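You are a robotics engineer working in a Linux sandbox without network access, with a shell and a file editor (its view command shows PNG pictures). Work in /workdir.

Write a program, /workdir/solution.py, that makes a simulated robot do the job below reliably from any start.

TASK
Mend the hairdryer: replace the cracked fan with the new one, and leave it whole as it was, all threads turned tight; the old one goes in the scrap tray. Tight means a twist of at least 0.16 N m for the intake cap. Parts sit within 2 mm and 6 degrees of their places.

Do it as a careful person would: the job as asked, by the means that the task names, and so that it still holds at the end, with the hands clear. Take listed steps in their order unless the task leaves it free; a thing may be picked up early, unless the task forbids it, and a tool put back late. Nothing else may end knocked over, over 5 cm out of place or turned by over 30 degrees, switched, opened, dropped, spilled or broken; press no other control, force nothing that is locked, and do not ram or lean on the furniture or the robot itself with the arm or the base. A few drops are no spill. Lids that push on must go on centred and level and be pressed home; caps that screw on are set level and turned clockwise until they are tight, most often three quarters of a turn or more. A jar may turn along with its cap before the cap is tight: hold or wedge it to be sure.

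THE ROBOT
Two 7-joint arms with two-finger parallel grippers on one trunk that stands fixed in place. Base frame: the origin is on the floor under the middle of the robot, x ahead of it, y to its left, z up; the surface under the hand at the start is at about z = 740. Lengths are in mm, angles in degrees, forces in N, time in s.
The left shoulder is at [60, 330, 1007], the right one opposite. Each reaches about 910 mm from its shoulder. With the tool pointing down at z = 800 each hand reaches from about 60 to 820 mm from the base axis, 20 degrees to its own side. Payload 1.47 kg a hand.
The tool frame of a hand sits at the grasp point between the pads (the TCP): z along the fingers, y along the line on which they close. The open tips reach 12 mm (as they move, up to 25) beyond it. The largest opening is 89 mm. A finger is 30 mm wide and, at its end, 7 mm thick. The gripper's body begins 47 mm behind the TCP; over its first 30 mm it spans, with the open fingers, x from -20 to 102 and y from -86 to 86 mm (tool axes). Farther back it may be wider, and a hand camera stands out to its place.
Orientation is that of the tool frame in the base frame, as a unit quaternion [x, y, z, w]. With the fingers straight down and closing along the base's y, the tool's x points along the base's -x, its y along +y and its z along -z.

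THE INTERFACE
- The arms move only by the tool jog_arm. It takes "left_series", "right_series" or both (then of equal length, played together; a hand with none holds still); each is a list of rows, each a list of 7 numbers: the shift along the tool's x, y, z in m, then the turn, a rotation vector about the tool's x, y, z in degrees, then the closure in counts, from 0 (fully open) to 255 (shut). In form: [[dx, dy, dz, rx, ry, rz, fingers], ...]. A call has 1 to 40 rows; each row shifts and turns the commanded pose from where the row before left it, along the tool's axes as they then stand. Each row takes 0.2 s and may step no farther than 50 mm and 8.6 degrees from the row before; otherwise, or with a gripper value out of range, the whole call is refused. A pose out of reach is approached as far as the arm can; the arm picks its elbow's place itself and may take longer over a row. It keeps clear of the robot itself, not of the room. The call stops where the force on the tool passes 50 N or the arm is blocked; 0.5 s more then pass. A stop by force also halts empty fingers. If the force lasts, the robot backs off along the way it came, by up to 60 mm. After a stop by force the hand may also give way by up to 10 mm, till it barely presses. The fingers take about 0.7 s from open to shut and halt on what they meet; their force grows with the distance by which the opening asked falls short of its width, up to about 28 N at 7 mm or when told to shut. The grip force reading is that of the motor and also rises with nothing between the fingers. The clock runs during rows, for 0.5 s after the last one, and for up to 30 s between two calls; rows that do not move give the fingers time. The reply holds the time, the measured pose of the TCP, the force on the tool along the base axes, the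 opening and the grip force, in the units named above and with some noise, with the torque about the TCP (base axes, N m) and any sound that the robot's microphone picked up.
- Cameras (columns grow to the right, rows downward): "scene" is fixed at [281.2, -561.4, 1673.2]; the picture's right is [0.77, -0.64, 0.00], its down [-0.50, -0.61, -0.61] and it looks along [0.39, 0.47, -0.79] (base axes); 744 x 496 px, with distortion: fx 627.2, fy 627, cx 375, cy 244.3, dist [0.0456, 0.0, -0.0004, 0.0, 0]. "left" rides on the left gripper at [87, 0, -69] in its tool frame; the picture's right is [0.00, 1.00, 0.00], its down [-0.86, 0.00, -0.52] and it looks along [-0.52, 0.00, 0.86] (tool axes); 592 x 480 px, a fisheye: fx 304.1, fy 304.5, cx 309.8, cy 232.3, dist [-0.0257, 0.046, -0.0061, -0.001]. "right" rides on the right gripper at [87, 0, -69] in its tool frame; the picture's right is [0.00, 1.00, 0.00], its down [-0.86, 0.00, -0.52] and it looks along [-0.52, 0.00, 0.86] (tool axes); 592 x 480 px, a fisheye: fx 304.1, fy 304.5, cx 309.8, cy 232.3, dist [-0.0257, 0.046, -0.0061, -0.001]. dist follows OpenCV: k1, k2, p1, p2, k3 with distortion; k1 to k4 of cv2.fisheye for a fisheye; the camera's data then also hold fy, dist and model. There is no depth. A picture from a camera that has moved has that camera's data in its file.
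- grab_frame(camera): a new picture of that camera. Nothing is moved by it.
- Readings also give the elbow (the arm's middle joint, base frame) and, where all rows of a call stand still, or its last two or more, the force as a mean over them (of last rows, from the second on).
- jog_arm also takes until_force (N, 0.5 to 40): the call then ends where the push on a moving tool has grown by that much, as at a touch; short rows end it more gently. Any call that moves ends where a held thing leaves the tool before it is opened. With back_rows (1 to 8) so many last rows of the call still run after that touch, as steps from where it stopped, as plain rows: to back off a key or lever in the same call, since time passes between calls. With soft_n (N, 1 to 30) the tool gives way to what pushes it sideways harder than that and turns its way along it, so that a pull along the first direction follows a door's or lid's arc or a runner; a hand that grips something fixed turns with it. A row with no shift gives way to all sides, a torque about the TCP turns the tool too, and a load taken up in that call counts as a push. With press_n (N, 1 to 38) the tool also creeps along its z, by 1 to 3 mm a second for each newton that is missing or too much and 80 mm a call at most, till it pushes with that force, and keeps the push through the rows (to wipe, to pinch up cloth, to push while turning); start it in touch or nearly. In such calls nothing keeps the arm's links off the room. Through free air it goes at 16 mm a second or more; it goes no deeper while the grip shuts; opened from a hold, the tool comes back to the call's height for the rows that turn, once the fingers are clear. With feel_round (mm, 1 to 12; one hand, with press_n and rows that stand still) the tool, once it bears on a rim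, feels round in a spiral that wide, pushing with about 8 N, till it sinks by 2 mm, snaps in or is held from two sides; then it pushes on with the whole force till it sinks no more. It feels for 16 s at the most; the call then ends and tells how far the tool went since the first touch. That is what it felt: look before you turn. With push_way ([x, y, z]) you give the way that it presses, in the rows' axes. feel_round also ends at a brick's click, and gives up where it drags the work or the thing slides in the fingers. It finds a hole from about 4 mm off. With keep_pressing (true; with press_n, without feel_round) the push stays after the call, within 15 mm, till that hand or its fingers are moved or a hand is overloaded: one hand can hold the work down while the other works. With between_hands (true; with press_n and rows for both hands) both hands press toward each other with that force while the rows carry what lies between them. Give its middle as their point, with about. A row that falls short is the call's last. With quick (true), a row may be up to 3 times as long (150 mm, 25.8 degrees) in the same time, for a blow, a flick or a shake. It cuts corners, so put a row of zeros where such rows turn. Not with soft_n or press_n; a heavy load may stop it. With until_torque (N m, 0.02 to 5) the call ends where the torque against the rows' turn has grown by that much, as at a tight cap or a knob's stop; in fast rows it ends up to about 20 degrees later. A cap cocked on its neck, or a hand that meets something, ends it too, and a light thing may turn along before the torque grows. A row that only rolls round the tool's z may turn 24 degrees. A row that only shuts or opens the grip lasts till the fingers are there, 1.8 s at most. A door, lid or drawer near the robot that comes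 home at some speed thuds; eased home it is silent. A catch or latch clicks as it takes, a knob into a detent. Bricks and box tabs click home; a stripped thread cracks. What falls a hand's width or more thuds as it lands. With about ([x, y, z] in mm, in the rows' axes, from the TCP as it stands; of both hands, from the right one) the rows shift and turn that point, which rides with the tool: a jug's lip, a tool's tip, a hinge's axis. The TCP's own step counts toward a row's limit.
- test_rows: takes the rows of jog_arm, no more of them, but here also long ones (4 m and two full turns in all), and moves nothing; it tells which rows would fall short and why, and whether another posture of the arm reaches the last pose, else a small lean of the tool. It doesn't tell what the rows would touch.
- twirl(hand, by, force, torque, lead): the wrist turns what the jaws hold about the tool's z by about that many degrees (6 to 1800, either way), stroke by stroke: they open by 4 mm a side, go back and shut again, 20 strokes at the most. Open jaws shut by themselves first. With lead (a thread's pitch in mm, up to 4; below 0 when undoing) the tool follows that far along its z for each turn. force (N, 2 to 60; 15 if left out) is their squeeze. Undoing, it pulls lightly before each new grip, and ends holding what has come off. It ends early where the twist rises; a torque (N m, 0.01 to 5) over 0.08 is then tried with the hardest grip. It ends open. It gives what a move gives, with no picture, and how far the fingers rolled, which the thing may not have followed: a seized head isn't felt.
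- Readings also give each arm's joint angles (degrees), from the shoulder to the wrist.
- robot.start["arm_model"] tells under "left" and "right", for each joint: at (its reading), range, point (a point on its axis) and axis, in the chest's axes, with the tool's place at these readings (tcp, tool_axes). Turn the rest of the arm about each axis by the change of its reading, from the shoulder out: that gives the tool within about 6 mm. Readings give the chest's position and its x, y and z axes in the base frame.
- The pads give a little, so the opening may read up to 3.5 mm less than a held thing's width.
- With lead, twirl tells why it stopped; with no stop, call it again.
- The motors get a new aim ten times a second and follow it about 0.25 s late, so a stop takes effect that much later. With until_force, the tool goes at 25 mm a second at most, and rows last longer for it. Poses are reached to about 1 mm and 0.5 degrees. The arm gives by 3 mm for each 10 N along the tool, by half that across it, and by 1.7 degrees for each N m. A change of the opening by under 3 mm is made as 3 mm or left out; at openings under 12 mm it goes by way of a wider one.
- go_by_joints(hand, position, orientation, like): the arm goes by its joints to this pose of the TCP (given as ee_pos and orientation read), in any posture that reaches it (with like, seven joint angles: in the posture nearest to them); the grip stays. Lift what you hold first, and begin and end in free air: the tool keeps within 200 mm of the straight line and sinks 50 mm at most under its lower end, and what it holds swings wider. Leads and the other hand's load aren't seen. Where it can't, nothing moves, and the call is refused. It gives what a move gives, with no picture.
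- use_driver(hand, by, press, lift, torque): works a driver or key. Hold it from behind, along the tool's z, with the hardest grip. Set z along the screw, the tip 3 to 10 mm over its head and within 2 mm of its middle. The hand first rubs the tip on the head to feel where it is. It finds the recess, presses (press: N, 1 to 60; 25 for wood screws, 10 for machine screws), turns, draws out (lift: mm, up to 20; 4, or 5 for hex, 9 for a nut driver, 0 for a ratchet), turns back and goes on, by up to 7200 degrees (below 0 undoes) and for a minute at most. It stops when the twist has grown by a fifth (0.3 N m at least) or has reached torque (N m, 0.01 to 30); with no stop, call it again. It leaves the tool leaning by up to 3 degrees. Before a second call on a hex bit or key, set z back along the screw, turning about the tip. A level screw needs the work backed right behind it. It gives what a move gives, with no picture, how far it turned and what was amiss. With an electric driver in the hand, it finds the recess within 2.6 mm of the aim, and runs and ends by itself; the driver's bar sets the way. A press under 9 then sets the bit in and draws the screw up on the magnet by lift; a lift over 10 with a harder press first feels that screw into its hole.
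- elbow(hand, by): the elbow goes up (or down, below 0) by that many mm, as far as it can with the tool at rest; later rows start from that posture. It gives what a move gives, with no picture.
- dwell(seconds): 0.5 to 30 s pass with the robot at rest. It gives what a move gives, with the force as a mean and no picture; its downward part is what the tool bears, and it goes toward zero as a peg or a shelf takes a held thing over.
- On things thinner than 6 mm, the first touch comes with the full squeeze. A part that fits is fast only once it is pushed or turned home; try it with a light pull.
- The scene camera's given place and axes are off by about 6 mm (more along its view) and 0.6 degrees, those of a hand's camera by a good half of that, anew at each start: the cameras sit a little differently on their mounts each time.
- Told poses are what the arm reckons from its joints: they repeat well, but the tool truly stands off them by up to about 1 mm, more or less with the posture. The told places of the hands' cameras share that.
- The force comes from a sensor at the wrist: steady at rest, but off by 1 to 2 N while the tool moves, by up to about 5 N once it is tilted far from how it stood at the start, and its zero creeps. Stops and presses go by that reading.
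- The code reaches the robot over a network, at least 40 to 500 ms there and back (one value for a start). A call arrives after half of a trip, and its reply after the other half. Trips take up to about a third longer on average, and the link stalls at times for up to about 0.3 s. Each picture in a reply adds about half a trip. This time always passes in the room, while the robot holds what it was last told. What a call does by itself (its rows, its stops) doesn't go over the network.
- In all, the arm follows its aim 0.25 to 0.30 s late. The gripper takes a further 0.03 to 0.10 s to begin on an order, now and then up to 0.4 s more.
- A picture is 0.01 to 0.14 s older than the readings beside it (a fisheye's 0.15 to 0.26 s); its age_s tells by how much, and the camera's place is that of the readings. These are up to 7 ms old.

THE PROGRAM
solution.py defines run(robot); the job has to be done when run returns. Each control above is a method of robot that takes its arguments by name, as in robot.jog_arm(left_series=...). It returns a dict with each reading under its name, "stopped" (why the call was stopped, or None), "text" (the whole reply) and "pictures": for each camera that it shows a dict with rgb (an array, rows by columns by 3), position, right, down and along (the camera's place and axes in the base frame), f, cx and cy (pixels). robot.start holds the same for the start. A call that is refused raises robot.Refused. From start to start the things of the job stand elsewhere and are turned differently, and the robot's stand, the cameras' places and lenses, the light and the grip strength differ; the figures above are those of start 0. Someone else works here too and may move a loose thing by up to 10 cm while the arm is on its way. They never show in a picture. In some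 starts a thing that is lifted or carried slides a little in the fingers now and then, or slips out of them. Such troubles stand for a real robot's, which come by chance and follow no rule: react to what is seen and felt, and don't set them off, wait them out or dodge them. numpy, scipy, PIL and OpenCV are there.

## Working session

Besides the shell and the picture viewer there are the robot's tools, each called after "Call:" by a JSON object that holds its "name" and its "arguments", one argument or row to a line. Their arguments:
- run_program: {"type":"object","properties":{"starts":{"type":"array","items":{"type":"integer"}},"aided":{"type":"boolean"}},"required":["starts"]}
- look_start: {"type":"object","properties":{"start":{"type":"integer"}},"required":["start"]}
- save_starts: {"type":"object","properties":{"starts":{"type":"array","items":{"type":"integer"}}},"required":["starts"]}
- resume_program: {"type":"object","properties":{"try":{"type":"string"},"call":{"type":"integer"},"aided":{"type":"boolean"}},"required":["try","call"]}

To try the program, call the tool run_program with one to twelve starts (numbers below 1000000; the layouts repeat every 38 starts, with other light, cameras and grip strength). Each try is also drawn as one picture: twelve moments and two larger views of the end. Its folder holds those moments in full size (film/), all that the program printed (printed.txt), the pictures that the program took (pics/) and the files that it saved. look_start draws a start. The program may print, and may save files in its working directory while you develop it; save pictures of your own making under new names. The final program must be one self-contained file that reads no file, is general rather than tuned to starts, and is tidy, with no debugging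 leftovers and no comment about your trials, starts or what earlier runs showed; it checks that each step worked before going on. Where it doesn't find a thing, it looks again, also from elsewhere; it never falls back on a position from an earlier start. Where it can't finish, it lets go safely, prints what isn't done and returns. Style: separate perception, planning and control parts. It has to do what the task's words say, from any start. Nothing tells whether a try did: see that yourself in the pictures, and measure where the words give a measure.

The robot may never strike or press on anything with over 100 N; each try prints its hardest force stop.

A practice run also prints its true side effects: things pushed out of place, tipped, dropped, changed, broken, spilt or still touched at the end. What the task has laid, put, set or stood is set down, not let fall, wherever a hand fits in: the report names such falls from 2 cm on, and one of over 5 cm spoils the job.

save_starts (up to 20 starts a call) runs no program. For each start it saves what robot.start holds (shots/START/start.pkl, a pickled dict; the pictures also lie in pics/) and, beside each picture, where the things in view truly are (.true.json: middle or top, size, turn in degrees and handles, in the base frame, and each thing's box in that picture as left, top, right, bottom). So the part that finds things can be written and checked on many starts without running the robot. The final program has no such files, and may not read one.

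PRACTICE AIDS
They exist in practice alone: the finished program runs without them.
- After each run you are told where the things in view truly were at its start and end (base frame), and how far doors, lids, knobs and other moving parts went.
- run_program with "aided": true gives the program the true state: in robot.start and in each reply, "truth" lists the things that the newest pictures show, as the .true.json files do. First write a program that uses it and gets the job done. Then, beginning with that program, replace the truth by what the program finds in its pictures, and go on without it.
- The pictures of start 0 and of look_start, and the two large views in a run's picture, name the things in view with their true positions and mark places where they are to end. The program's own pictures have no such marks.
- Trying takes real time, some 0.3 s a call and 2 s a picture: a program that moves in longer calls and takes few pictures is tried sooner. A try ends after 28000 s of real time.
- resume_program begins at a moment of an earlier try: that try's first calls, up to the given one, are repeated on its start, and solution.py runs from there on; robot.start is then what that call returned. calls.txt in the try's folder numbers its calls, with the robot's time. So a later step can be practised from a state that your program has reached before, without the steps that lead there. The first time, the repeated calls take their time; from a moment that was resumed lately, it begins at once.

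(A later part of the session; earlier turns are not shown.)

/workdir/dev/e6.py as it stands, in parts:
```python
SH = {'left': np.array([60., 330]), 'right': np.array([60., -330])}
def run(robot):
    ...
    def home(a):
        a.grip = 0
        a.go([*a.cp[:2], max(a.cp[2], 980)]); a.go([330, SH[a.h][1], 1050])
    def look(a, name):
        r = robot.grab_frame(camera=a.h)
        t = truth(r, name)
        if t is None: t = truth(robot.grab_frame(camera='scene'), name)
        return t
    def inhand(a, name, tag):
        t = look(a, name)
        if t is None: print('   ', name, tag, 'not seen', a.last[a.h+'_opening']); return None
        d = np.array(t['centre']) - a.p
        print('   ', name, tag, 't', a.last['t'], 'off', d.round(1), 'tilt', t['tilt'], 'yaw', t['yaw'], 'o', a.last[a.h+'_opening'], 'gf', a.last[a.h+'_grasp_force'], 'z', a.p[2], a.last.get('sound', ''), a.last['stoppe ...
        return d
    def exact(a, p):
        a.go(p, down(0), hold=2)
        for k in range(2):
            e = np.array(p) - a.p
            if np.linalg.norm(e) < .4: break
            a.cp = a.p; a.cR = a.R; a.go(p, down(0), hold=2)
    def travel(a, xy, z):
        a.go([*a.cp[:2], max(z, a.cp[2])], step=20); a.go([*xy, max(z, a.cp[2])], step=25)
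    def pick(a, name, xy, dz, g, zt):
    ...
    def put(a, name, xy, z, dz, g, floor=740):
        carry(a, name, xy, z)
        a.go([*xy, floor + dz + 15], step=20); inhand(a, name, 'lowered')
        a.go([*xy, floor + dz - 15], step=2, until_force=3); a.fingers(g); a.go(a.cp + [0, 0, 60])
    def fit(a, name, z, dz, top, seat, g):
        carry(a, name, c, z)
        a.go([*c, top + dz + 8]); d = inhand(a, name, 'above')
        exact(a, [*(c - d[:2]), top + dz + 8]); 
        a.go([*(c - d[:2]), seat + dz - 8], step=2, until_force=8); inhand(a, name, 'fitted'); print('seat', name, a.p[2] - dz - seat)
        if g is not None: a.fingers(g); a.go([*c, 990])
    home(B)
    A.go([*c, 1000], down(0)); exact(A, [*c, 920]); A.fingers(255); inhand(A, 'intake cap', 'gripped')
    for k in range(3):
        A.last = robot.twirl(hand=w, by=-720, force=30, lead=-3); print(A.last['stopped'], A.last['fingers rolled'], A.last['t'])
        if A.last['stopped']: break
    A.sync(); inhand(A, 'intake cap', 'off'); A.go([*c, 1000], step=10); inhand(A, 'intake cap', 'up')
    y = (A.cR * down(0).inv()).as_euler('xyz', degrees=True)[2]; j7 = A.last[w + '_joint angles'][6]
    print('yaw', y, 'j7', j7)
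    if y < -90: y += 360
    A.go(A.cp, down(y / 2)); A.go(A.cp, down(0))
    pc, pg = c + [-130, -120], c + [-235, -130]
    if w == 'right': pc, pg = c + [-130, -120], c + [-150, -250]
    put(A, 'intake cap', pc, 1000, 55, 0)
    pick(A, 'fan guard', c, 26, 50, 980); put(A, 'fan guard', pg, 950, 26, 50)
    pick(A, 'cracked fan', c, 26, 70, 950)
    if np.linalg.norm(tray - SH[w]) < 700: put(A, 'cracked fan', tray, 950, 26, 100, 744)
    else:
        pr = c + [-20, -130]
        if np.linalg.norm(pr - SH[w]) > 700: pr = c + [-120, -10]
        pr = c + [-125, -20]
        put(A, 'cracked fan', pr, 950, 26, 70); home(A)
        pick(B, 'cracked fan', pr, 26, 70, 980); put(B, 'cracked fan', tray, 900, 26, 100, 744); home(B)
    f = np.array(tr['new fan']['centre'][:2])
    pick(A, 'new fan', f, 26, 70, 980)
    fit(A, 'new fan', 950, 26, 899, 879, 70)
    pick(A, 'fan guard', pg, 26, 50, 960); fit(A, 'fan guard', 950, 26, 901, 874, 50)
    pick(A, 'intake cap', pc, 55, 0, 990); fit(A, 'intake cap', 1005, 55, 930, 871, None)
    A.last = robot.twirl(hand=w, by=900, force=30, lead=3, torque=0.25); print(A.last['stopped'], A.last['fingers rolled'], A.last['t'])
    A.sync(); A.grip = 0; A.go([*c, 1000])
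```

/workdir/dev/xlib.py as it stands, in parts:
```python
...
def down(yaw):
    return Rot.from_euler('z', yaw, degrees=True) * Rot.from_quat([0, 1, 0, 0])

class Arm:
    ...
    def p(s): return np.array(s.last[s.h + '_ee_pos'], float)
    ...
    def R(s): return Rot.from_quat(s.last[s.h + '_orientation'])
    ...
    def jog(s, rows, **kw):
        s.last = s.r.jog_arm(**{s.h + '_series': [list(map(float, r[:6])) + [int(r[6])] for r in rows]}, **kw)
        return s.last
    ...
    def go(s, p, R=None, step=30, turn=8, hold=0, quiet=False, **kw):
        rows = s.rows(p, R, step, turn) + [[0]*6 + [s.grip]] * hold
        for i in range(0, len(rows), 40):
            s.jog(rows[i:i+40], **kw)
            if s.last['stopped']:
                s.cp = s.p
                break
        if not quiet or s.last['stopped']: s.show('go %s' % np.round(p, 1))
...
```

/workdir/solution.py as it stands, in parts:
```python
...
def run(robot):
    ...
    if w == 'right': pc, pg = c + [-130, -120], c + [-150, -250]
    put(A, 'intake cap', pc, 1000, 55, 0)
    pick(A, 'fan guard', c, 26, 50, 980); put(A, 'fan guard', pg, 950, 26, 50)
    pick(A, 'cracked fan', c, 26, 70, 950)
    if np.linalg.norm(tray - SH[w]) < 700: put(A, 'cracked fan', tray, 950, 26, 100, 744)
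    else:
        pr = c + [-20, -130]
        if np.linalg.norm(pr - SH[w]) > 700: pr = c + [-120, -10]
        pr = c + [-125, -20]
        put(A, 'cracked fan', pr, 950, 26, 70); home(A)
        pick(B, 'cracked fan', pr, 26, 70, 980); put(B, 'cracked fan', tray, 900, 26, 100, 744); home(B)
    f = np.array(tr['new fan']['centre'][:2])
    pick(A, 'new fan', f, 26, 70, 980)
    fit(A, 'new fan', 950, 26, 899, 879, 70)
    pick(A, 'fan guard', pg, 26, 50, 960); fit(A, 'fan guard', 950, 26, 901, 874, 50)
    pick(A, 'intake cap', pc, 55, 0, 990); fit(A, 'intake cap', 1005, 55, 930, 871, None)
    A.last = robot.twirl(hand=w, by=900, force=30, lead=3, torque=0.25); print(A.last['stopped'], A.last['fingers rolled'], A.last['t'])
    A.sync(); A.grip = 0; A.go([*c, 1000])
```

Call:
{"name": "run_program", "arguments": {
  "starts": [1,3,4,5,6,7],
  "aided": true
}}

```text
start 1: the program crashed; ended at 92 s after 33 calls; force stops 1, the hardest at 50 N; side effects: none; picture: runs/008_start1/film.png
truly, at the start (base frame, mm): new fan middle [686.0, 171.0, 751.0], turned 172.0 degrees; intake cap middle [605.0, 50.0, 901.0], turned -90.0 degrees; scrap top [625.0, -260.0, 744.0], turned -90.0 degrees; sediment cartridge middle [355.0, 50.0, 782.0], turned -101.0 degrees
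truly, at the end (base frame, mm): new fan middle [686.0, 171.0, 751.0], turned 172.0 degrees; intake cap middle [605.0, 50.0, 907.0], turned 84.0 degrees; scrap top [625.0, -260.0, 744.0], turned -90.0 degrees; sediment cartridge middle [355.0, 50.0, 782.0], turned -101.0 degrees; leaflet middle [890.0, 96.0, 873.0], turned -106.0 degrees; scrap tray middle [625.0, -260.0, 754.0], turned -90.0 degrees
    intake cap gripped t 11.5 off [ -0.3   0.8 -19.7] tilt 0 yaw -90.0 o 56.9 gf 28.6 z 920.7  
None -720.0 65.2
it has come off its thread and is still held -150.0 73.8
    intake cap off t 73.8 off [  0.4   1.3 -21. ] tilt 1 yaw 60.0 o 56.9 gf 27.7 z 934.0  it has come off its thread and is still held
    intake cap up t 75.9 off [  0.4   1.4 -20.6] tilt 1 yaw 60.0 o 56.9 gf 27.9 z 999.6  
yaw -29.90573715304479 j7 165.6
    intake cap lifted t 79.0 off [  0.1   0.1 -20.7] tilt 1 yaw 90.0 o 56.9 gf 27.7 z 999.7  
    intake cap carried t 80.0 off [  0.4   0.2 -20.6] tilt 1 yaw 90.0 o 56.9 gf 28.4 z 999.6  
go [475. -70. 810.] p [594.6, 38.9, 959.4] e [ 1.1 -3.   0.1] F [-0.5, 0.9, 5.3] Mz -0.01 o 57.3 gf 25.4 stopped in row 6 (left hand): the force on the tool passed its limit at 50 N (the readings stops so far=1, the hardest at 50 N
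    intake cap lowered t 82.4 off [-1.6  0.1  5.6] tilt 7 yaw 90.0 o 57.3 gf 25.4 z 959.4  stopped in row 6 (left hand): the force on the tool passed its limit at 50 N (the readings are from after the stop); the commanded pose is now the measured one
Traceback (most recent call last):
  File "solution.py", line 127, in run
    pick(A, 'fan guard', c, 26, 50, 980); put(A, 'fan guard', pg, 950, 26, 50)
    ~~~~^^^^^^^^^^^^^^^^^^^^^^^^^^^^^^^^
  File "solution.py", line 97, in pick
    exact(a, [*xy, t['foot_top_z'][0] + dz]); t = look(a, name); q = np.array(t['centre'][:2])
                                                                              ~^^^^^^^^^^
TypeError: 'NoneType' object is not subscriptable

start 3: the program ran to its end; ended at 313 s after 160 calls; force stops 0; side effects: none; picture: runs/008_start3/film.png
truly, at the start (base frame, mm): new fan middle [552.0, 177.0, 751.0], turned -26.0 degrees; intake cap middle [655.0, 100.0, 901.0], turned -90.0 degrees; scrap top [675.0, -210.0, 744.0], turned -90.0 degrees; sediment cartridge middle [405.0, 100.0, 782.0], turned -101.0 degrees
truly, at the end (base frame, mm): intake cap middle [655.0, 100.0, 901.0], turned 93.0 degrees; cracked fan middle [677.0, -209.0, 755.0], turned -90.0 degrees; scrap top [675.0, -210.0, 744.0], turned -90.0 degrees; sediment cartridge middle [405.0, 100.0, 782.0], turned -101.0 degrees; leaflet middle [943.0, 171.0, 873.0], turned -78.0 degrees; scrap tray middle [675.0, -210.0, 754.0], turned -90.0 degrees
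  
    cracked fan gripped t 144.3 off [ -0.5   0.1 -15. ] tilt 0 yaw -90.0 o 38.0 gf 27.7 z 766.0  
    cracked fan lifted t 147.4 off [ -0.5  -0.3 -14.7] tilt 0 yaw -90.0 o 38.0 gf 28.3 z 900.7  
    cracked fan carried t 150.9 off [  0.   -0.2 -14.8] tilt 0 yaw -90.0 o 38.0 gf 28.1 z 900.8  
    cracked fan lowered t 152.8 off [ -0.3  -0.1 -14.8] tilt 0 yaw -90.0 o 38.0 gf 27.6 z 785.8  
    new fan gripped t 174.0 off [  0.2   0.9 -15.3] tilt 0 yaw -26.0 o 38.0 gf 28.5 z 766.3  
    new fan lifted t 177.9 off [  0.9   0.1 -14.8] tilt 0 yaw -26.0 o 38.0 gf 27.6 z 949.8  
    new fan carried t 179.8 off [  0.5   0.5 -15.9] tilt 0 yaw -26.0 o 38.0 gf 27.6 z 949.9  
    new fan above t 180.9 off [  0.7   0.2 -15.6] tilt 0 yaw -26.0 o 38.0 gf 28.6 z 932.6  
    new fan fitted t 186.3 off [  0.3   0.8 -15.1] tilt 0 yaw -26.0 o 38.0 gf 27.7 z 905.1  stopped in row 18 (left hand): the force on the tool changed by as much as was asked; the commanded pose now lies on the row's line, as far along as the tool got
seat new fan 0.10000000000002274
    fan guard gripped t 200.3 off [0.2 0.1 0.5] tilt 0 yaw -90.0 o 46.9 gf 27.9 z 766.5  
    fan guard lifted t 204.2 off [0.3 0.2 0.4] tilt 0 yaw -90.0 o 46.9 gf 28.2 z 950.6  
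    fan guard carried t 207.3 off [ 0.   0.2 -0.2] tilt 0 yaw -90.0 o 46.9 gf 27.8 z 949.2  
    fan guard above t 208.3 off [-0.1  0.1  0.3] tilt 0 yaw -90.0 o 46.9 gf 28.3 z 934.7  
    fan guard fitted t 215.8 off [0.4 0.6 0.7] tilt 0 yaw -89.0 o 46.9 gf 28.3 z 900.3  stopped in row 22 (left hand): the force on the tool changed by as much as was asked; the commanded pose now lies on the row's line, as far along as the tool got
seat fan guard 0.2999999999999545
MOVED intake cap [525. -20.] [560.  15.] while sinking 224.6
    intake cap gripped t 235.5 off [  0.1   0.  -19.4] tilt 0 yaw 91.0 o 56.8 gf 27.5 z 795.4  
    intake cap lifted t 239.8 off [ -0.2   0.4 -20.3] tilt 0 yaw 91.0 o 56.8 gf 27.6 z 1006.3  
    intake cap carried t 241.7 off [ -0.2   0.6 -20.4] tilt 0 yaw 91.0 o 56.8 gf 28.0 z 1005.4  
    intake cap above t 242.6 off [ -0.3   0.8 -20.4] tilt 0 yaw 91.0 o 56.8 gf 28.0 z 994.4  
    intake cap fitted t 254.3 off [  0.    0.5 -19.8] tilt 0 yaw 91.0 o 56.8 gf 27.6 z 926.8  stopped in row 37 (left hand): the force on the tool changed by as much as was asked; the commanded pose now lies on the row's line, as far along as the tool got
seat intake cap 0.7999999999999545
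the twist at the wrist rose to the torque asked for 668.0 311.5

start 4: the program ran to its end; ended at 296 s after 134 calls; force stops 0; side effects: none; picture: runs/008_start4/film.png
truly, at the start (base frame, mm): new fan middle [506.0, 72.0, 751.0], turned -85.0 degrees; intake cap middle [655.0, -50.0, 901.0], turned -90.0 degrees; scrap top [675.0, -360.0, 744.0], turned -90.0 degrees; sediment cartridge middle [405.0, -50.0, 782.0], turned -101.0 degrees
truly, at the end (base frame, mm): new fan middle [655.0, -50.0, 890.0], turned -81.0 degrees; intake cap middle [655.0, -50.0, 901.0], turned 90.0 degrees; cracked fan middle [674.0, -359.0, 755.0], turned -90.0 degrees; scrap top [675.0, -360.0, 744.0], turned -90.0 degrees; sediment cartridge middle [405.0, -50.0, 782.0], turned -101.0 degrees; leaflet middle [904.0, 118.0, 873.0], turned -96.0 degrees; scrap tray middle [675.0, -360.0, 754.0], turned -90.0 degrees
.3  0.4] tilt 0 yaw -90.0 o 46.7 gf 22.8 z 782.6  
    cracked fan gripped t 139.2 off [ -0.3   0.2 -15.2] tilt 0 yaw -90.0 o 38.0 gf 22.3 z 905.2  
    cracked fan lifted t 140.7 off [ -0.4   0.5 -14.3] tilt 0 yaw -90.0 o 38.0 gf 22.7 z 949.3  
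    cracked fan carried t 144.2 off [ -0.1   0.2 -14.8] tilt 0 yaw -90.0 o 38.0 gf 22.5 z 949.8  
    cracked fan lowered t 146.8 off [ -0.1  -0.4 -15.5] tilt 0 yaw -90.0 o 38.0 gf 23.4 z 784.5  
    new fan gripped t 165.9 off [ -0.2   0.4 -15.9] tilt 0 yaw -85.0 o 37.6 gf 22.8 z 766.9  
    new fan lifted t 169.9 off [  0.6  -0.1 -15.7] tilt 0 yaw -85.0 o 37.6 gf 23.1 z 950.7  
    new fan carried t 172.2 off [ -0.2  -0.9 -16.1] tilt 0 yaw -84.0 o 37.6 gf 22.9 z 949.1  
    new fan above t 173.1 off [  0.4   0.1 -16.9] tilt 0 yaw -84.0 o 37.6 gf 23.0 z 933.9  
    new fan fitted t 179.1 off [  0.3  -0.2 -16.3] tilt 0 yaw -84.0 o 37.6 gf 23.1 z 925.3  stopped in row 8 (right hand): the force on the tool changed by as much as was asked; the commanded pose now lies on the row's line, as far along as the tool got
seat new fan 20.299999999999955
    fan guard gripped t 194.7 off [-1.3  0.1  0.6] tilt 0 yaw -90.0 o 46.7 gf 23.0 z 765.4  
    fan guard lifted t 198.6 off [-1.4  0.4  1.3] tilt 0 yaw -90.0 o 46.7 gf 23.1 z 949.7  
    fan guard carried t 201.8 off [-1.5  1.3  0.7] tilt 0 yaw -90.0 o 46.7 gf 23.2 z 949.3  
    fan guard above t 202.7 off [-2.   0.1  0.8] tilt 0 yaw -90.0 o 46.7 gf 22.6 z 934.2  
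    fan guard fitted t 211.5 off [-0.9  0.1  2.1] tilt 0 yaw -90.0 o 46.7 gf 22.9 z 898.9  stopped in row 22 (right hand): the force on the tool changed by as much as was asked; the commanded pose now lies on the row's line, as far along as the tool got
seat fan guard -1.1000000000000227
    intake cap gripped t 225.4 off [  1.3  -0.2 -18.6] tilt 0 yaw 85.0 o 56.8 gf 23.1 z 794.6  
    intake cap lifted t 229.8 off [  1.1  -0.3 -19.1] tilt 0 yaw 85.0 o 56.8 gf 23.4 z 1005.1  
    intake cap carried t 232.1 off [  1.2   0.1 -19.1] tilt 0 yaw 85.0 o 56.8 gf 22.5 z 1005.1  
    intake cap above t 233.0 off [  1.2   0.6 -19. ] tilt 0 yaw 85.0 o 56.8 gf 22.9 z 993.0  
    intake cap fitted t 245.0 off [  1.2   0.3 -18.9] tilt 0 yaw 85.0 o 56.8 gf 22.9 z 925.9  stopped in row 38 (right hand): the force on the tool changed by as much as was asked; the commanded pose now lies on the row's line, as far along as the tool got
seat intake cap -0.10000000000002274
the twist at the wrist rose to the torque asked for 702.0 294.8

start 5: the program ran to its end; ended at 375 s after 158 calls; force stops 0; side effects: none; picture: runs/008_start5/film.png
truly, at the start (base frame, mm): new fan middle [595.0, 208.0, 751.0], turned -23.0 degrees; intake cap middle [605.0, 50.0, 901.0], turned -90.0 degrees; scrap top [625.0, -260.0, 744.0], turned -90.0 degrees; sediment cartridge middle [355.0, 50.0, 782.0], turned -101.0 degrees
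truly, at the end (base frame, mm): intake cap middle [605.0, 50.0, 901.0], turned 96.0 degrees; cracked fan middle [627.0, -260.0, 755.0], turned -90.0 degrees; scrap top [625.0, -260.0, 744.0], turned -90.0 degrees; sediment cartridge middle [355.0, 50.0, 782.0], turned -101.0 degrees; leaflet middle [898.0, 219.0, 873.0], turned -100.0 degrees; scrap tray middle [625.0, -260.0, 754.0], turned -90.0 degrees
 0.3 -15. ] tilt 0 yaw -90.0 o 38.1 gf 27.9 z 780.0  
    cracked fan gripped t 174.8 off [  1.1  -0.1 -15.6] tilt 0 yaw -90.0 o 38.1 gf 27.4 z 766.6  
    cracked fan lifted t 178.9 off [  1.2   0.6 -15.6] tilt 0 yaw -90.0 o 38.1 gf 27.4 z 900.6  
    cracked fan carried t 183.2 off [  1.5   0.2 -15.2] tilt 0 yaw -90.0 o 38.1 gf 28.5 z 900.2  
    cracked fan lowered t 186.1 off [  1.6  -0.3 -16. ] tilt 0 yaw -90.0 o 38.1 gf 27.9 z 785.0  
    new fan gripped t 213.7 off [  0.1  -0.1 -15.4] tilt 0 yaw -23.0 o 37.5 gf 27.9 z 766.4  
    new fan lifted t 218.4 off [ -0.3  -0.6 -16.1] tilt 0 yaw -23.0 o 37.5 gf 27.9 z 951.1  
    new fan carried t 221.5 off [ -0.5  -0.2 -15.6] tilt 0 yaw -23.0 o 37.5 gf 28.6 z 950.6  
    new fan above t 223.4 off [ -0.3  -0.4 -15.9] tilt 0 yaw -23.0 o 37.5 gf 28.2 z 933.9  
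    new fan fitted t 229.8 off [  0.2   0.  -15.6] tilt 1 yaw -22.0 o 37.5 gf 27.6 z 924.6  stopped in row 9 (left hand): the force on the tool changed by as much as was asked; the commanded pose now lies on the row's line, as far along as the tool got
seat new fan 19.600000000000023
    fan guard gripped t 249.4 off [-0.2 -0.2  1.5] tilt 0 yaw -90.0 o 46.8 gf 27.8 z 765.5  
    fan guard lifted t 254.2 off [-0.1 -0.9  0.5] tilt 1 yaw -90.0 o 46.8 gf 28.0 z 949.5  
    fan guard carried t 258.0 off [ 0.2 -0.3  0.9] tilt 1 yaw -90.0 o 46.8 gf 28.2 z 950.1  
    fan guard above t 259.9 off [-0.2 -0.3  0.8] tilt 1 yaw -90.0 o 46.8 gf 28.0 z 934.2  
    fan guard fitted t 270.7 off [ 0.2 -0.3  1.3] tilt 0 yaw -90.0 o 46.8 gf 27.9 z 899.7  stopped in row 22 (left hand): the force on the tool changed by as much as was asked; the commanded pose now lies on the row's line, as far along as the tool got
seat fan guard -0.2999999999999545
    intake cap gripped t 289.7 off [  0.7  -0.6 -18.4] tilt 0 yaw 90.0 o 56.7 gf 27.6 z 794.4  
    intake cap lifted t 295.0 off [  0.8  -0.2 -18.8] tilt 0 yaw 90.0 o 56.7 gf 28.0 z 1004.8  
    intake cap carried t 298.3 off [  0.7  -0.3 -18.6] tilt 0 yaw 90.0 o 56.7 gf 27.9 z 1005.6  
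    intake cap above t 300.1 off [ -0.3  -0.3 -19.5] tilt 0 yaw 90.0 o 56.7 gf 27.4 z 994.5  
    intake cap fitted t 313.9 off [  0.3  -0.2 -18.8] tilt 0 yaw 90.0 o 56.7 gf 28.1 z 925.8  stopped in row 37 (left hand): the force on the tool changed by as much as was asked; the commanded pose now lies on the row's line, as far along as the tool got
seat intake cap -0.20000000000004547
the twist at the wrist rose to the torque asked for 679.0 373.2

start 6: the program ran to its end; ended at 339 s after 158 calls; force stops 0; side effects: none; picture: runs/008_start6/film.png
truly, at the start (base frame, mm): new fan middle [584.0, 357.0, 751.0], turned -61.0 degrees; intake cap middle [655.0, 150.0, 901.0], turned -90.0 degrees; scrap top [675.0, -160.0, 744.0], turned -90.0 degrees; sediment cartridge middle [405.0, 150.0, 782.0], turned -101.0 degrees
truly, at the end (base frame, mm): intake cap middle [655.0, 150.0, 901.0], turned 98.0 degrees; cracked fan middle [676.0, -161.0, 755.0], turned -99.0 degrees; scrap top [675.0, -160.0, 744.0], turned -90.0 degrees; sediment cartridge middle [405.0, 150.0, 782.0], turned -101.0 degrees; leaflet middle [985.0, 125.0, 873.0], turned -91.0 degrees; scrap tray middle [675.0, -160.0, 754.0], turned -90.0 degrees
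  0.3   0.5 -14.5] tilt 0 yaw -90.0 o 38.1 gf 27.8 z 780.5  
    cracked fan gripped t 155.7 off [ -0.2   0.1 -15.1] tilt 0 yaw -90.0 o 38.1 gf 27.7 z 766.1  
    cracked fan lifted t 159.2 off [  0.6   0.3 -14.2] tilt 0 yaw -90.0 o 38.1 gf 28.0 z 900.2  
    cracked fan carried t 162.8 off [  0.4  -0.5 -15.5] tilt 0 yaw -90.0 o 38.1 gf 27.1 z 900.5  
    cracked fan lowered t 165.0 off [  0.4  -0.6 -14.3] tilt 0 yaw -99.0 o 37.6 gf 26.7 z 785.3  
    new fan gripped t 191.0 off [  0.4   0.1 -15.4] tilt 0 yaw -61.0 o 38.1 gf 27.6 z 766.4  
    new fan lifted t 195.2 off [  0.8  -0.1 -15.3] tilt 0 yaw -61.0 o 38.1 gf 28.1 z 950.3  
    new fan carried t 198.3 off [  0.6   0.1 -15.6] tilt 0 yaw -61.0 o 38.1 gf 28.1 z 950.6  
    new fan above t 199.6 off [  0.3   0.  -15.3] tilt 0 yaw -61.0 o 38.1 gf 27.8 z 934.3  
    new fan fitted t 208.3 off [  0.9   0.7 -15.3] tilt 0 yaw -61.0 o 38.1 gf 28.3 z 905.3  stopped in row 18 (left hand): the force on the tool changed by as much as was asked; the commanded pose now lies on the row's line, as far along as the tool got
seat new fan 0.2999999999999545
    fan guard gripped t 224.3 off [-0.5  0.4  0.9] tilt 0 yaw -90.0 o 46.7 gf 28.0 z 766.1  
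    fan guard lifted t 228.5 off [-0.9  0.2  0.4] tilt 0 yaw -90.0 o 46.7 gf 28.1 z 950.6  
    fan guard carried t 231.7 off [0.  0.1 0.8] tilt 0 yaw -90.0 o 46.7 gf 28.0 z 949.2  
    fan guard above t 232.9 off [-0.6  0.1  0.5] tilt 0 yaw -90.0 o 46.7 gf 27.8 z 934.5  
    fan guard fitted t 240.9 off [0.  0.3 1.3] tilt 0 yaw -90.0 o 46.7 gf 28.3 z 899.7  stopped in row 22 (left hand): the force on the tool changed by as much as was asked; the commanded pose now lies on the row's line, as far along as the tool got
seat fan guard -0.2999999999999545
    intake cap gripped t 257.6 off [ -0.4   0.3 -19.3] tilt 0 yaw 91.0 o 56.8 gf 27.4 z 795.3  
    intake cap lifted t 262.2 off [  0.1   0.4 -20.1] tilt 0 yaw 91.0 o 56.8 gf 28.0 z 1005.1  
    intake cap carried t 264.9 off [  0.1   0.8 -19.5] tilt 0 yaw 91.0 o 56.8 gf 28.2 z 1004.5  
    intake cap above t 266.1 off [ -0.1   0.1 -19.9] tilt 0 yaw 91.0 o 56.8 gf 28.3 z 992.9  
    intake cap fitted t 278.6 off [ -0.3   0.  -19.6] tilt 0 yaw 91.0 o 56.8 gf 28.0 z 926.6  stopped in row 38 (left hand): the force on the tool changed by as much as was asked; the commanded pose now lies on the row's line, as far along as the tool got
seat intake cap 0.6000000000000227
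the twist at the wrist rose to the torque asked for 689.0 337.6

start 7: the program crashed; ended at 131 s after 57 calls; force stops 3, the hardest at 74 N; side effects: none; picture: runs/008_start7/film.png
truly, at the start (base frame, mm): new fan middle [642.0, 198.0, 751.0], turned 118.0 degrees; intake cap middle [605.0, 0.0, 901.0], turned -90.0 degrees; scrap top [625.0, -310.0, 744.0], turned -90.0 degrees; sediment cartridge middle [355.0, 0.0, 782.0], turned -101.0 degrees
truly, at the end (base frame, mm): new fan middle [642.0, 198.0, 751.0], turned 118.0 degrees; fan guard middle [604.0, 0.0, 900.0], turned -133.0 degrees; lint screen middle [604.0, 0.0, 910.0], turned 158.0 degrees; air filter middle [604.0, 0.0, 922.0], turned 163.0 degrees; intake cap middle [419.0, -59.0, 769.0], turned 107.0 degrees; scrap top [625.0, -310.0, 744.0], turned -90.0 degrees; leaflet middle [856.0, 33.0, 873.0], turned -74.0 degrees; sediment cartridge middle [355.0, 0.0, 782.0], turned -101.0 degrees; scrap tray middle [625.0, -310.0, 754.0], turned -90.0 degrees
as come off its thread and is still held
    intake cap up t 79.0 off [  0.    0.6 -20. ] tilt 0 yaw 50.0 o 56.8 gf 28.0 z 1000.0  
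yaw -39.62376987233552 j7 161.7
    intake cap lifted t 83.6 off [ -0.6   0.3 -20.3] tilt 0 yaw 82.0 o 56.8 gf 27.7 z 1000.3  
    intake cap carried t 85.3 off [ -0.7   0.5 -20. ] tilt 1 yaw 81.0 o 56.8 gf 27.8 z 1000.0  
go [ 475. -120.  810.] p [572.6, -20.7, 957.5] e [ 2.4 -2.7 -7.7] F [-0.4, 0.6, 5.6] Mz 0.03 o 57.1 gf 24.3 stopped in row 6 (left hand): the force on the tool passed its limit at 58 N (the readings stops so far=1, the hardest at 58 N
    intake cap lowered t 88.3 off [-4.6  0.7  2.5] tilt 20 yaw 92.0 o 57.1 gf 24.3 z 957.5  stopped in row 6 (left hand): the force on the tool passed its limit at 58 N (the readings are from after the stop); the commanded pose is now the measured one
MOVED fan guard [605.   0.] [610.  -1.] at last 103.0
go [610.  -1. 899.] p [596.3, -6.6, 908.4] e [ 1.4 -4.9 -3.7] F [-6.9, 3.0, 11.9] Mz 0.07 o 78.7 gf 0.1 stopped in row 3 (left hand): the force on the tool passed its limit at 74 N (the readings stops so far=2, the hardest at 74 N
    fan guard gripped t 117.6 off [ 9.8 -0.8 -0.8] tilt 8 yaw -95.0 o 64.4 gf 15.8 z 903.8  
    fan guard lifted t 119.8 off [10.7  1.3 -3. ] tilt 13 yaw -95.0 o 61.6 gf 15.1 z 908.0  
    fan guard carried t 121.6 off [25.4  5.4 -1.6] tilt 31 yaw -93.0 o 59.6 gf 10.6 z 909.6  
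go [ 370. -130.  781.] p [571.4, -21.9, 909.7] e [ 1.7 -7.1 -3.2] F [-1.6, -1.6, 5.6] Mz -0.02 o 46.8 gf 2.9 stopped in row 4 (left hand): the force on the tool passed its limit at 66 N (the readings stops so far=3, the hardest at 74 N
    fan guard lowered t 123.5 off [29.6 10.9 -1.7] tilt 24 yaw -89.0 o 46.8 gf 2.9 z 909.7  stopped in row 4 (left hand): the force on the tool passed its limit at 66 N (the readings are from after the stop); the commanded pose is now the measured one
Traceback (most recent call last):
  File "solution.py", line 128, in run
    pick(A, 'cracked fan', c, 26, 70, 950)
    ~~~~^^^^^^^^^^^^^^^^^^^^^^^^^^^^^^^^^^
  File "solution.py", line 93, in pick
    travel(a, xy, zt); t = look(a, name); q = np.array(t['centre'][:2])
                                                       ~^^^^^^^^^^
TypeError: 'NoneType' object is not subscriptable
```

```bash
ls /workdir/runs
```

```text
003_start0
004_start0
005_start0
006_start0
007_start0
008_start1
008_start3
008_start4
008_start5
008_start6
008_start7
```

```bash
cd /workdir; cat runs/008_start1/calls.txt | sed -n 8,24p; for s in 3 4 5 6; do echo == $s; grep -E 'yaw -?[0-9.]+ j7|^None|^it has|MOVED' runs/008_start$s/printed.txt; done; cd dev; cat > e7.py <<'E'
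def run(robot):
    a = Arm(robot, 'left'); a.grip = 255
    print(robot.start['text'][:900])
    rows = a.rows([475, -70, 1000], down(0), step=25)
    print(robot.test_rows(left_series=[list(map(float, r[:6])) + [255] for r in rows])['text'])
    a.jog(rows); print(a.last['text'])
    print({k: v for k, v in a.last.items() if 'allow' in k})
E
cat xlib.py e7.py > ../solution.py
```

```text
8 11.5 s grab_frame
9 65.2 s twirl
10 73.8 s twirl
11 73.8 s grab_frame
12 75.9 s jog_arm
13 75.9 s grab_frame
14 77.1 s jog_arm
15 78.2 s jog_arm
16 79.0 s jog_arm
17 79.0 s grab_frame
18 80.0 s jog_arm
19 80.1 s grab_frame
20 82.4 s jog_arm
21 82.4 s grab_frame
22 83.7 s jog_arm
23 84.9 s jog_arm
24 85.9 s jog_arm
== 3
it has come off its thread and is still held -720.0 62.8
yaw 179.77219955942982 j7 14.9
MOVED intake cap [525. -20.] [560.  15.] while sinking 224.6
== 4
None -710.0 74.0
it has come off its thread and is still held -200.0 91.7
yaw 9.870060297405859 j7 -159.2
== 5
it has come off its thread and is still held -720.0 66.2
yaw -179.7708181042459 j7 23.1
== 6
it has come off its thread and is still held -720.0 64.2
yaw 179.65349528933757 j7 9.8
```

Call:
{"name": "resume_program", "arguments": {
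  "try": "008_start1",
  "call": 17
}}

```text
start 1: the program ran to its end; ended at 80 s after 2 calls; force stops 0; side effects: hd lid is still touched; picture: runs/009_start1/film.png
truly, at the start (base frame, mm): new fan middle [686.0, 171.0, 751.0], turned 172.0 degrees; intake cap middle [605.0, 50.0, 901.0], turned -90.0 degrees; scrap top [625.0, -260.0, 744.0], turned -90.0 degrees; sediment cartridge middle [355.0, 50.0, 782.0], turned -101.0 degrees
truly, at the end (base frame, mm): new fan middle [686.0, 171.0, 751.0], turned 172.0 degrees; fan guard middle [605.0, 50.0, 900.0], turned -90.0 degrees; lint screen middle [605.0, 50.0, 910.0], turned -90.0 degrees; air filter middle [605.0, 50.0, 922.0], turned -90.0 degrees; intake cap middle [591.0, 36.0, 979.0], turned 89.0 degrees; scrap top [625.0, -260.0, 744.0], turned -90.0 degrees; sediment cartridge middle [355.0, 50.0, 782.0], turned -101.0 degrees; leaflet middle [890.0, 96.0, 873.0], turned -106.0 degrees; scrap tray middle [625.0, -260.0, 754.0], turned -90.0 degrees
taken
left hand would fall short: row 1, 2, 3, 4, 5, 6, 7, 8 (row 1: joint 7 at its end (1 is at the shoulder); short by 3.0 mm and 0.0 degrees; another posture of the arm reaches the last pose)
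t: 80.1
left_ee_pos: [590.9, 36.2, 999.2]
left_orientation: [0.001, 1.0, 0.0, 0.0]
left_wrist_force: [-1.1, -0.8, -0.3]
left_moment: [0.16, -0.15, 0.0]
left_opening: 56.9
left_grasp_force: 28.0
left_joint angles: [68.7, 78.8, -115.1, 70.1, 87.4, 117.2, 175.4]
left_elbow: [207.1, 84.0, 1086.1]
left hand out of reach, approached as far as the arm can: row 1 (row 1: joint 7 at its end (1 is at the shoulder); short by 3.0 mm and 0.0 degrees)
right_ee_pos: [330.0, -329.8, 1049.7]
right_orientation: [0.0, 1.0, 0.0, 0.0]
right_wrist_force: [-0.3, 0.5, -0.1]
right_moment: [-0.07, -0.05, 0.01]
right_opening: 88.9
right_grasp_force: 0.0
right_joint angles: [40.9, -48.6, -26.8, 137.5, -19.8, 87.9, -156.8]
right_elbow: [-67.0, -472.0, 1236.0]
left joints allow a turn about the tool's z of: [350.0, 0.0]
chest position: [-0.1, -0.1, 1006.9]
chest axes: [[1.0, 0.0, 0.0001], [0.0, 1.0, 0.0], [-0.0001, 0.0, 1.0]]
{"left joints allow a turn about the tool's z of": [350.0, 0.0]}
```

```bash
cd /workdir/dev; python3 - <<'E'
s=open('e6.py').read()
s=s.replace("def run(robot):","""LOG=open('log.txt','w')
def log(*a): print(*a, file=LOG); LOG.flush()
def yaw_for(h, xy):
    d = np.array(xy[:2]) - SH[h]
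    return np.degrees(np.arctan2(d[1], d[0])) + (45 if h == 'left' else -45)
def run(robot):
    prev = {}""")
s=s.replace("""        if t is None: print('   ', name, tag, 'not seen', a.last[a.h+'_opening']); return None
        d = np.array(t['centre']) - a.p
        print(""","""        if t is None: print('   ', name, tag, 'not seen', a.last[a.h+'_opening'], a.last['stopped']); raise SystemExit
        d = np.array(t['centre']) - a.p
        dl = a.R.inv().apply(d); ry = t['yaw'] - (a.R * down(0).inv()).as_euler('xyz', degrees=True)[2]
        if tag not in ('gripped', 'off', 'fitted') and name in prev and (np.abs(dl - prev[name][0]).max() > 1.9 or abs(t['tilt'] - prev[name][1]) > 1.5 or abs((ry - prev[name][2] + 180) % 360 - 180) > 3):
            print('SLIDE', name, tag, (dl - prev[name][0]).round(1), 'tilt', t['tilt'], 'dyaw', round((ry - prev[name][2] + 180) % 360 - 180), 'o', a.last[a.h+'_opening'], 'tcp', a.p, 'at', t['centre'], a.last['stopped'] or '')
        prev[name] = dl, t['tilt'], ry
        if np.linalg.norm(dl) > 45:
            a.last = robot.dwell(seconds=2); print(a.last['text'][-200:]); look(a, name); raise SystemExit
        log(""")
s=s.replace("a.go(p, down(0), hold=2)","a.go(p, down(yaw_for(a.h, p)), hold=2)")
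s=s.replace("a.go([*xy, max(z, a.cp[2])], step=25)","a.go([*xy, max(z, a.cp[2])], down(yaw_for(a.h, xy)), step=25)")
s=s.replace("a.go([330, SH[a.h][1], 1050])","a.go([330, SH[a.h][1], 1050], down(yaw_for(a.h, [330, SH[a.h][1]])))")
s=s.replace("A.go([*c, 1000], down(0))","A.go([*c, 1000], down(yaw_for(w, c)))")
s=s.replace("""    print('yaw', y, 'j7', j7)
    if y < -90: y += 360
    A.go(A.cp, down(y / 2)); A.go(A.cp, down(0))""","""    sg = 1 if w == 'left' else -1; y0 = yaw_for(w, c); guess = y0 + sg * (j7 + 135); y = guess + (y - guess + 180) % 360 - 180
    for k in (1, 2, 3): A.go(A.cp, down(y + (y0 - y) * k / 3))""")
s=s.replace("print(A.last['stopped'], A.last['fingers rolled'], A.last['t'])","log(A.last['stopped'], A.last['fingers rolled'], A.last['t'])")
s=s.replace("print('seat', name, a.p[2] - dz - seat)","(print if a.p[2] - dz - seat > 2 else log)('seat', name, round(a.p[2] - dz - seat, 1))")
s=s.replace("    pick(A, 'new fan', f, 26, 70, 980)","""    if np.linalg.norm(f - SH[w]) > 700:
        pr = c + [-125, 20]; home(A); pick(B, 'new fan', f, 26, 70, 980); put(B, 'new fan', pr, 900, 26, 70); home(B); f = pr
    pick(A, 'new fan', f, 26, 70, 980)""")
s=s.replace("def run(robot):","def run(robot):\n    try: run2(robot)\n    except SystemExit: pass\ndef run2(robot):")
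open('e8.py','w').write(s)
E
cat xlib.py e8.py > ../solution.py
```

```text
(no output)
```

Call:
{"name": "run_program", "arguments": {
  "starts": [1,2,7,8,9,10,11,12,13,14,15,16],
  "aided": true
}}

```text
start 1: the program ran to its end; ended at 307 s after 156 calls; force stops 0; side effects: none; picture: runs/010_start1/film.png
truly, at the start (base frame, mm): new fan middle [686.0, 171.0, 751.0], turned 172.0 degrees; intake cap middle [605.0, 50.0, 901.0], turned -90.0 degrees; scrap top [625.0, -260.0, 744.0], turned -90.0 degrees; sediment cartridge middle [355.0, 50.0, 782.0], turned -101.0 degrees
truly, at the end (base frame, mm): intake cap middle [605.0, 50.0, 901.0], turned 96.0 degrees; cracked fan middle [625.0, -260.0, 755.0], turned -131.0 degrees; scrap top [625.0, -260.0, 744.0], turned -90.0 degrees; sediment cartridge middle [355.0, 50.0, 782.0], turned -101.0 degrees; leaflet middle [890.0, 96.0, 873.0], turned -106.0 degrees; scrap tray middle [625.0, -260.0, 754.0], turned -90.0 degrees

start 2: the program ran to its end; ended at 396 s after 187 calls; force stops 1, the hardest at 50 N; side effects: none; picture: runs/010_start2/film.png
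truly, at the start (base frame, mm): new fan middle [524.0, 99.0, 751.0], turned 132.0 degrees; intake cap middle [655.0, 100.0, 901.0], turned -90.0 degrees; scrap top [675.0, -210.0, 744.0], turned -90.0 degrees; sediment cartridge middle [405.0, 100.0, 782.0], turned -101.0 degrees
truly, at the end (base frame, mm): intake cap middle [655.0, 100.0, 901.0], turned 101.0 degrees; cracked fan middle [673.0, -213.0, 763.0], turned -66.0 degrees; scrap top [675.0, -210.0, 744.0], turned -90.0 degrees; leaflet middle [900.0, 98.0, 873.0], turned -75.0 degrees; sediment cartridge middle [405.0, 100.0, 782.0], turned -101.0 degrees; scrap tray middle [675.0, -210.0, 754.0], turned -90.0 degrees
MOVED cracked fan [530.  80.] [511.  71.] while travelling 155.6
MOVED cracked fan [511.  71.] [505.  58.] at last 166.4
MOVED cracked fan [505.  58.] [493.  43.] at last 178.9
grip 255 p [496.5, 41.5, 764.7] e [-0.2 -0.  -4.8] F [-0.9, -0.4, 1.3] Mz 0.0 o 31.7 gf 22.6 stopped in row 1 (right hand): the force on the tool passed its limit at 50 N (the reading stops so far=1, the hardest at 50 N
MOVED new fan [524.  99.] [531.  48.] while travelling 222.1
MOVED intake cap [525. -20.] [528. -47.] while travelling 299.3

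start 7: the program ran to its end; ended at 355 s after 159 calls; force stops 0; side effects: none; picture: runs/010_start7/film.png
truly, at the start (base frame, mm): new fan middle [642.0, 198.0, 751.0], turned 118.0 degrees; intake cap middle [605.0, 0.0, 901.0], turned -90.0 degrees; scrap top [625.0, -310.0, 744.0], turned -90.0 degrees; sediment cartridge middle [355.0, 0.0, 782.0], turned -101.0 degrees
truly, at the end (base frame, mm): intake cap middle [605.0, 0.0, 901.0], turned 100.0 degrees; cracked fan middle [628.0, -310.0, 755.0], turned -134.0 degrees; scrap top [625.0, -310.0, 744.0], turned -90.0 degrees; leaflet middle [856.0, 33.0, 873.0], turned -74.0 degrees; sediment cartridge middle [355.0, 0.0, 782.0], turned -101.0 degrees; scrap tray middle [625.0, -310.0, 754.0], turned -90.0 degrees
SLIDE fan guard lifted [-0.4 -0.4  6. ] tilt 2 dyaw 1 o 45.9 tcp [ 369.5 -128.9  950.4] at [370.0, -129.0, 945.0] 
seat fan guard 5.7
SLIDE intake cap carried [-1.6 -0.   6.8] tilt 0 dyaw 1 o 56.0 tcp [ 6.0510e+02 -9.0000e-01  1.0055e+03] at [607.0, 0.0, 979.0] 
seat intake cap 7.6

start 8: the program ran to its end; ended at 317 s after 164 calls; force stops 0; side effects: none; picture: runs/010_start8/film.png
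truly, at the start (base frame, mm): new fan middle [527.0, 229.0, 751.0], turned 138.0 degrees; intake cap middle [655.0, 100.0, 901.0], turned -90.0 degrees; scrap top [675.0, -210.0, 744.0], turned -90.0 degrees; sediment cartridge middle [405.0, 100.0, 782.0], turned -101.0 degrees
truly, at the end (base frame, mm): intake cap middle [655.0, 100.0, 901.0], turned 96.0 degrees; cracked fan middle [676.0, -210.0, 755.0], turned -127.0 degrees; scrap top [675.0, -210.0, 744.0], turned -90.0 degrees; sediment cartridge middle [405.0, 100.0, 782.0], turned -101.0 degrees; scrap tray middle [675.0, -210.0, 754.0], turned -90.0 degrees; leaflet middle [1009.0, 224.0, 873.0], turned -93.0 degrees
SLIDE intake cap lifted [-2.1  0.7 -0.3] tilt 1 dyaw 0 o 57.1 tcp [ 656.1  100.1 1000.4] at [657.0, 101.0, 980.0] 
SLIDE new fan carried [ 0.1  0.6 -3.5] tilt 0 dyaw 0 o 36.7 tcp [655.5  98.9 949.2] at [654.0, 99.0, 938.0] 
seat new fan 15.2
MOVED fan guard [420. -30.] [419. -27.] while travelling 198.3
MOVED intake cap [525. -20.] [528. -19.] while travelling 230.5

start 9: the program ran to its end; ended at 323 s after 157 calls; force stops 0; side effects: none; picture: runs/010_start9/film.png
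truly, at the start (base frame, mm): new fan middle [639.0, 241.0, 751.0], turned -157.0 degrees; intake cap middle [655.0, 100.0, 901.0], turned -90.0 degrees; scrap top [675.0, -210.0, 744.0], turned -90.0 degrees; sediment cartridge middle [405.0, 100.0, 782.0], turned -101.0 degrees
truly, at the end (base frame, mm): intake cap middle [655.0, 100.0, 901.0], turned 96.0 degrees; cracked fan middle [674.0, -210.0, 755.0], turned -127.0 degrees; scrap top [675.0, -210.0, 744.0], turned -90.0 degrees; sediment cartridge middle [405.0, 100.0, 782.0], turned -101.0 degrees; leaflet middle [936.0, 207.0, 873.0], turned -76.0 degrees; scrap tray middle [675.0, -210.0, 754.0], turned -90.0 degrees
SLIDE fan guard carried [ 0.3  0.7 -0.3] tilt 1 dyaw -8 o 46.4 tcp [420.2 -30.4 949.9] at [420.0, -30.0, 951.0]

start 10: the program ran to its end; ended at 398 s after 165 calls; force stops 0; side effects: none; picture: runs/010_start10/film.png
truly, at the start (base frame, mm): new fan middle [512.0, 239.0, 751.0], turned -170.0 degrees; intake cap middle [655.0, 100.0, 901.0], turned -90.0 degrees; scrap top [675.0, -210.0, 744.0], turned -90.0 degrees; sediment cartridge middle [405.0, 100.0, 782.0], turned -101.0 degrees
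truly, at the end (base frame, mm): intake cap middle [655.0, 100.0, 901.0], turned 96.0 degrees; cracked fan middle [677.0, -210.0, 755.0], turned -127.0 degrees; scrap top [675.0, -210.0, 744.0], turned -90.0 degrees; sediment cartridge middle [405.0, 100.0, 782.0], turned -101.0 degrees; leaflet middle [998.0, 12.0, 873.0], turned -91.0 degrees; scrap tray middle [675.0, -210.0, 754.0], turned -90.0 degrees
MOVED new fan [512. 239.] [549. 286.] while sinking 215.8

start 11: the program ran to its end; ended at 329 s after 134 calls; force stops 0; side effects: none; picture: runs/010_start11/film.png
truly, at the start (base frame, mm): new fan middle [559.0, 4.0, 751.0], turned -120.0 degrees; intake cap middle [655.0, -50.0, 901.0], turned -90.0 degrees; scrap top [675.0, -360.0, 744.0], turned -90.0 degrees; sediment cartridge middle [405.0, -50.0, 782.0], turned -101.0 degrees
truly, at the end (base frame, mm): new fan middle [655.0, -50.0, 890.0], turned -128.0 degrees; intake cap middle [655.0, -50.0, 901.0], turned 96.0 degrees; cracked fan middle [674.0, -359.0, 755.0], turned -118.0 degrees; scrap top [675.0, -360.0, 744.0], turned -90.0 degrees; leaflet middle [911.0, 81.0, 873.0], turned -71.0 degrees; sediment cartridge middle [405.0, -50.0, 782.0], turned -101.0 degrees; scrap tray middle [675.0, -360.0, 754.0], turned -90.0 degrees

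start 12: the program ran to its end; ended at 359 s after 160 calls; force stops 0; side effects: none; picture: runs/010_start12/film.png
truly, at the start (base frame, mm): new fan middle [530.0, 155.0, 751.0], turned -168.0 degrees; intake cap middle [655.0, 50.0, 901.0], turned -90.0 degrees; scrap top [675.0, -260.0, 744.0], turned -90.0 degrees; sediment cartridge middle [405.0, 50.0, 782.0], turned -101.0 degrees
truly, at the end (base frame, mm): intake cap middle [655.0, 50.0, 901.0], turned 98.0 degrees; cracked fan middle [674.0, -260.0, 755.0], turned -120.0 degrees; scrap top [675.0, -260.0, 744.0], turned -90.0 degrees; sediment cartridge middle [405.0, 50.0, 782.0], turned -101.0 degrees; leaflet middle [960.0, 25.0, 873.0], turned -99.0 degrees; scrap tray middle [675.0, -260.0, 754.0], turned -90.0 degrees
SLIDE cracked fan carried [-1.2 -1.5  0.2] tilt 0 dyaw 8 o 37.6 tcp [ 674.7 -259.8  901. ] at [675.0, -261.0, 885.0]

start 13: the program ran to its end; ended at 362 s after 161 calls; force stops 0; side effects: none; picture: runs/010_start13/film.png
truly, at the start (base frame, mm): new fan middle [611.0, 256.0, 751.0], turned 7.0 degrees; intake cap middle [655.0, 100.0, 901.0], turned -90.0 degrees; scrap top [675.0, -210.0, 744.0], turned -90.0 degrees; sediment cartridge middle [405.0, 100.0, 782.0], turned -101.0 degrees
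truly, at the end (base frame, mm): intake cap middle [655.0, 100.0, 901.0], turned 96.0 degrees; cracked fan middle [676.0, -210.0, 755.0], turned -120.0 degrees; scrap top [675.0, -210.0, 744.0], turned -90.0 degrees; leaflet middle [905.0, 67.0, 873.0], turned -77.0 degrees; sediment cartridge middle [405.0, 100.0, 782.0], turned -101.0 degrees; scrap tray middle [675.0, -210.0, 754.0], turned -90.0 degrees
SLIDE cracked fan lowered [-0.6  0.1 -0.1] tilt 0 dyaw 7 o 36.9 tcp [529.9  79.8 781.2] at [530.0, 80.0, 766.0]

start 14: the program ran to its end; ended at 335 s after 161 calls; force stops 0; side effects: none; picture: runs/010_start14/film.png
truly, at the start (base frame, mm): new fan middle [552.0, 385.0, 751.0], turned -13.0 degrees; intake cap middle [605.0, 150.0, 901.0], turned -90.0 degrees; scrap top [625.0, -160.0, 744.0], turned -90.0 degrees; sediment cartridge middle [355.0, 150.0, 782.0], turned -101.0 degrees
truly, at the end (base frame, mm): intake cap middle [605.0, 150.0, 901.0], turned 93.0 degrees; cracked fan middle [626.0, -160.0, 755.0], turned -116.0 degrees; scrap top [625.0, -160.0, 744.0], turned -90.0 degrees; sediment cartridge middle [355.0, 150.0, 782.0], turned -101.0 degrees; leaflet middle [957.0, 123.0, 873.0], turned -93.0 degrees; scrap tray middle [625.0, -160.0, 754.0], turned -90.0 degrees
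SLIDE fan guard lowered [-0.4  0.5  0.4] tilt 1 dyaw -3 o 46.3 tcp [370.5  19.8 780.5] at [371.0, 20.0, 781.0] 
SLIDE cracked fan lowered [-1.4  0.6 15.1] tilt 0 dyaw 12 o 36.9 tcp [479.1 130.4 780.7] at [480.0, 131.0, 751.0] 
SLIDE intake cap above [-1.3 -0.2  0.1] tilt 0 dyaw -3 o 56.4 tcp [604.2 150.  992.8] at [606.0, 151.0, 974.0]

start 15: the program ran to its end; ended at 401 s after 160 calls; force stops 0; side effects: none; picture: runs/010_start15/film.png
truly, at the start (base frame, mm): new fan middle [584.0, 191.0, 751.0], turned -55.0 degrees; intake cap middle [655.0, 100.0, 901.0], turned -90.0 degrees; scrap top [675.0, -210.0, 744.0], turned -90.0 degrees; sediment cartridge middle [405.0, 100.0, 782.0], turned -101.0 degrees
truly, at the end (base frame, mm): intake cap middle [655.0, 100.0, 901.0], turned 97.0 degrees; cracked fan middle [676.0, -209.0, 755.0], turned -127.0 degrees; scrap top [675.0, -210.0, 744.0], turned -90.0 degrees; sediment cartridge middle [405.0, 100.0, 782.0], turned -101.0 degrees; leaflet middle [939.0, 17.0, 873.0], turned -78.0 degrees; scrap tray middle [675.0, -210.0, 754.0], turned -90.0 degrees
SLIDE fan guard carried [ 0.3  0.5 -0.5] tilt 1 dyaw -6 o 46.4 tcp [419.4 -29.3 949.8] at [420.0, -29.0, 951.0] 
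seat new fan 3.7

start 16: the program ran to its end; ended at 315 s after 164 calls; force stops 0; side effects: none; picture: runs/010_start16/film.png
truly, at the start (base frame, mm): new fan middle [514.0, 86.0, 751.0], turned 173.0 degrees; intake cap middle [655.0, 50.0, 901.0], turned -90.0 degrees; scrap top [675.0, -260.0, 744.0], turned -90.0 degrees; sediment cartridge middle [405.0, 50.0, 782.0], turned -101.0 degrees
truly, at the end (base frame, mm): intake cap middle [655.0, 50.0, 901.0], turned 97.0 degrees; cracked fan middle [676.0, -260.0, 755.0], turned -144.0 degrees; scrap top [675.0, -260.0, 744.0], turned -90.0 degrees; leaflet middle [940.0, 45.0, 873.0], turned -74.0 degrees; sediment cartridge middle [405.0, 50.0, 782.0], turned -101.0 degrees; scrap tray middle [675.0, -260.0, 754.0], turned -90.0 degrees
SLIDE intake cap lifted [-0.3  2.5  0.5] tilt 1 dyaw 1 o 56.7 tcp [655.4  49.8 999.8] at [655.0, 51.0, 979.0] 
MOVED cracked fan [530.  30.] [480.  35.] while sinking 138.9
SLIDE cracked fan lifted [-0.  -0.2  0.1] tilt 0 dyaw -13 o 36.8 tcp [480.   35.6 900.9] at [480.0, 35.0, 886.0] 
MOVED new fan [514.  86.] [512.  93.] while travelling 173.6
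SLIDE new fan carried [1.  0.7 0.4] tilt 0 dyaw 10 o 36.8 tcp [654.7  50.8 952.5] at [654.0, 52.0, 937.0]
```

```bash
cd /workdir/dev; python3 - <<'E'
s=open('e8.py').read()
s=s.replace("        pr = c + [-125, -20]\n","        pr = max([c + [-125, -20], c + [-125, 40], c + [-60, -105]], key=lambda p: min(60, np.linalg.norm(p - tr['new fan']['centre'][:2]) - 40) - 100 * (max(np.linalg.norm(p - SH[h]) for h in SH) > 700))\n")
s=s.replace("abs((ry - prev[name][2] + 180) % 360 - 180) > 3","abs((ry - prev[name][2] + 180) % 360 - 180) > 20").replace(".max() > 1.9",".max() > 2.6")
open('e8.py','w').write(s)
E
cat xlib.py e8.py > ../solution.py
```

```text
(no output)
```

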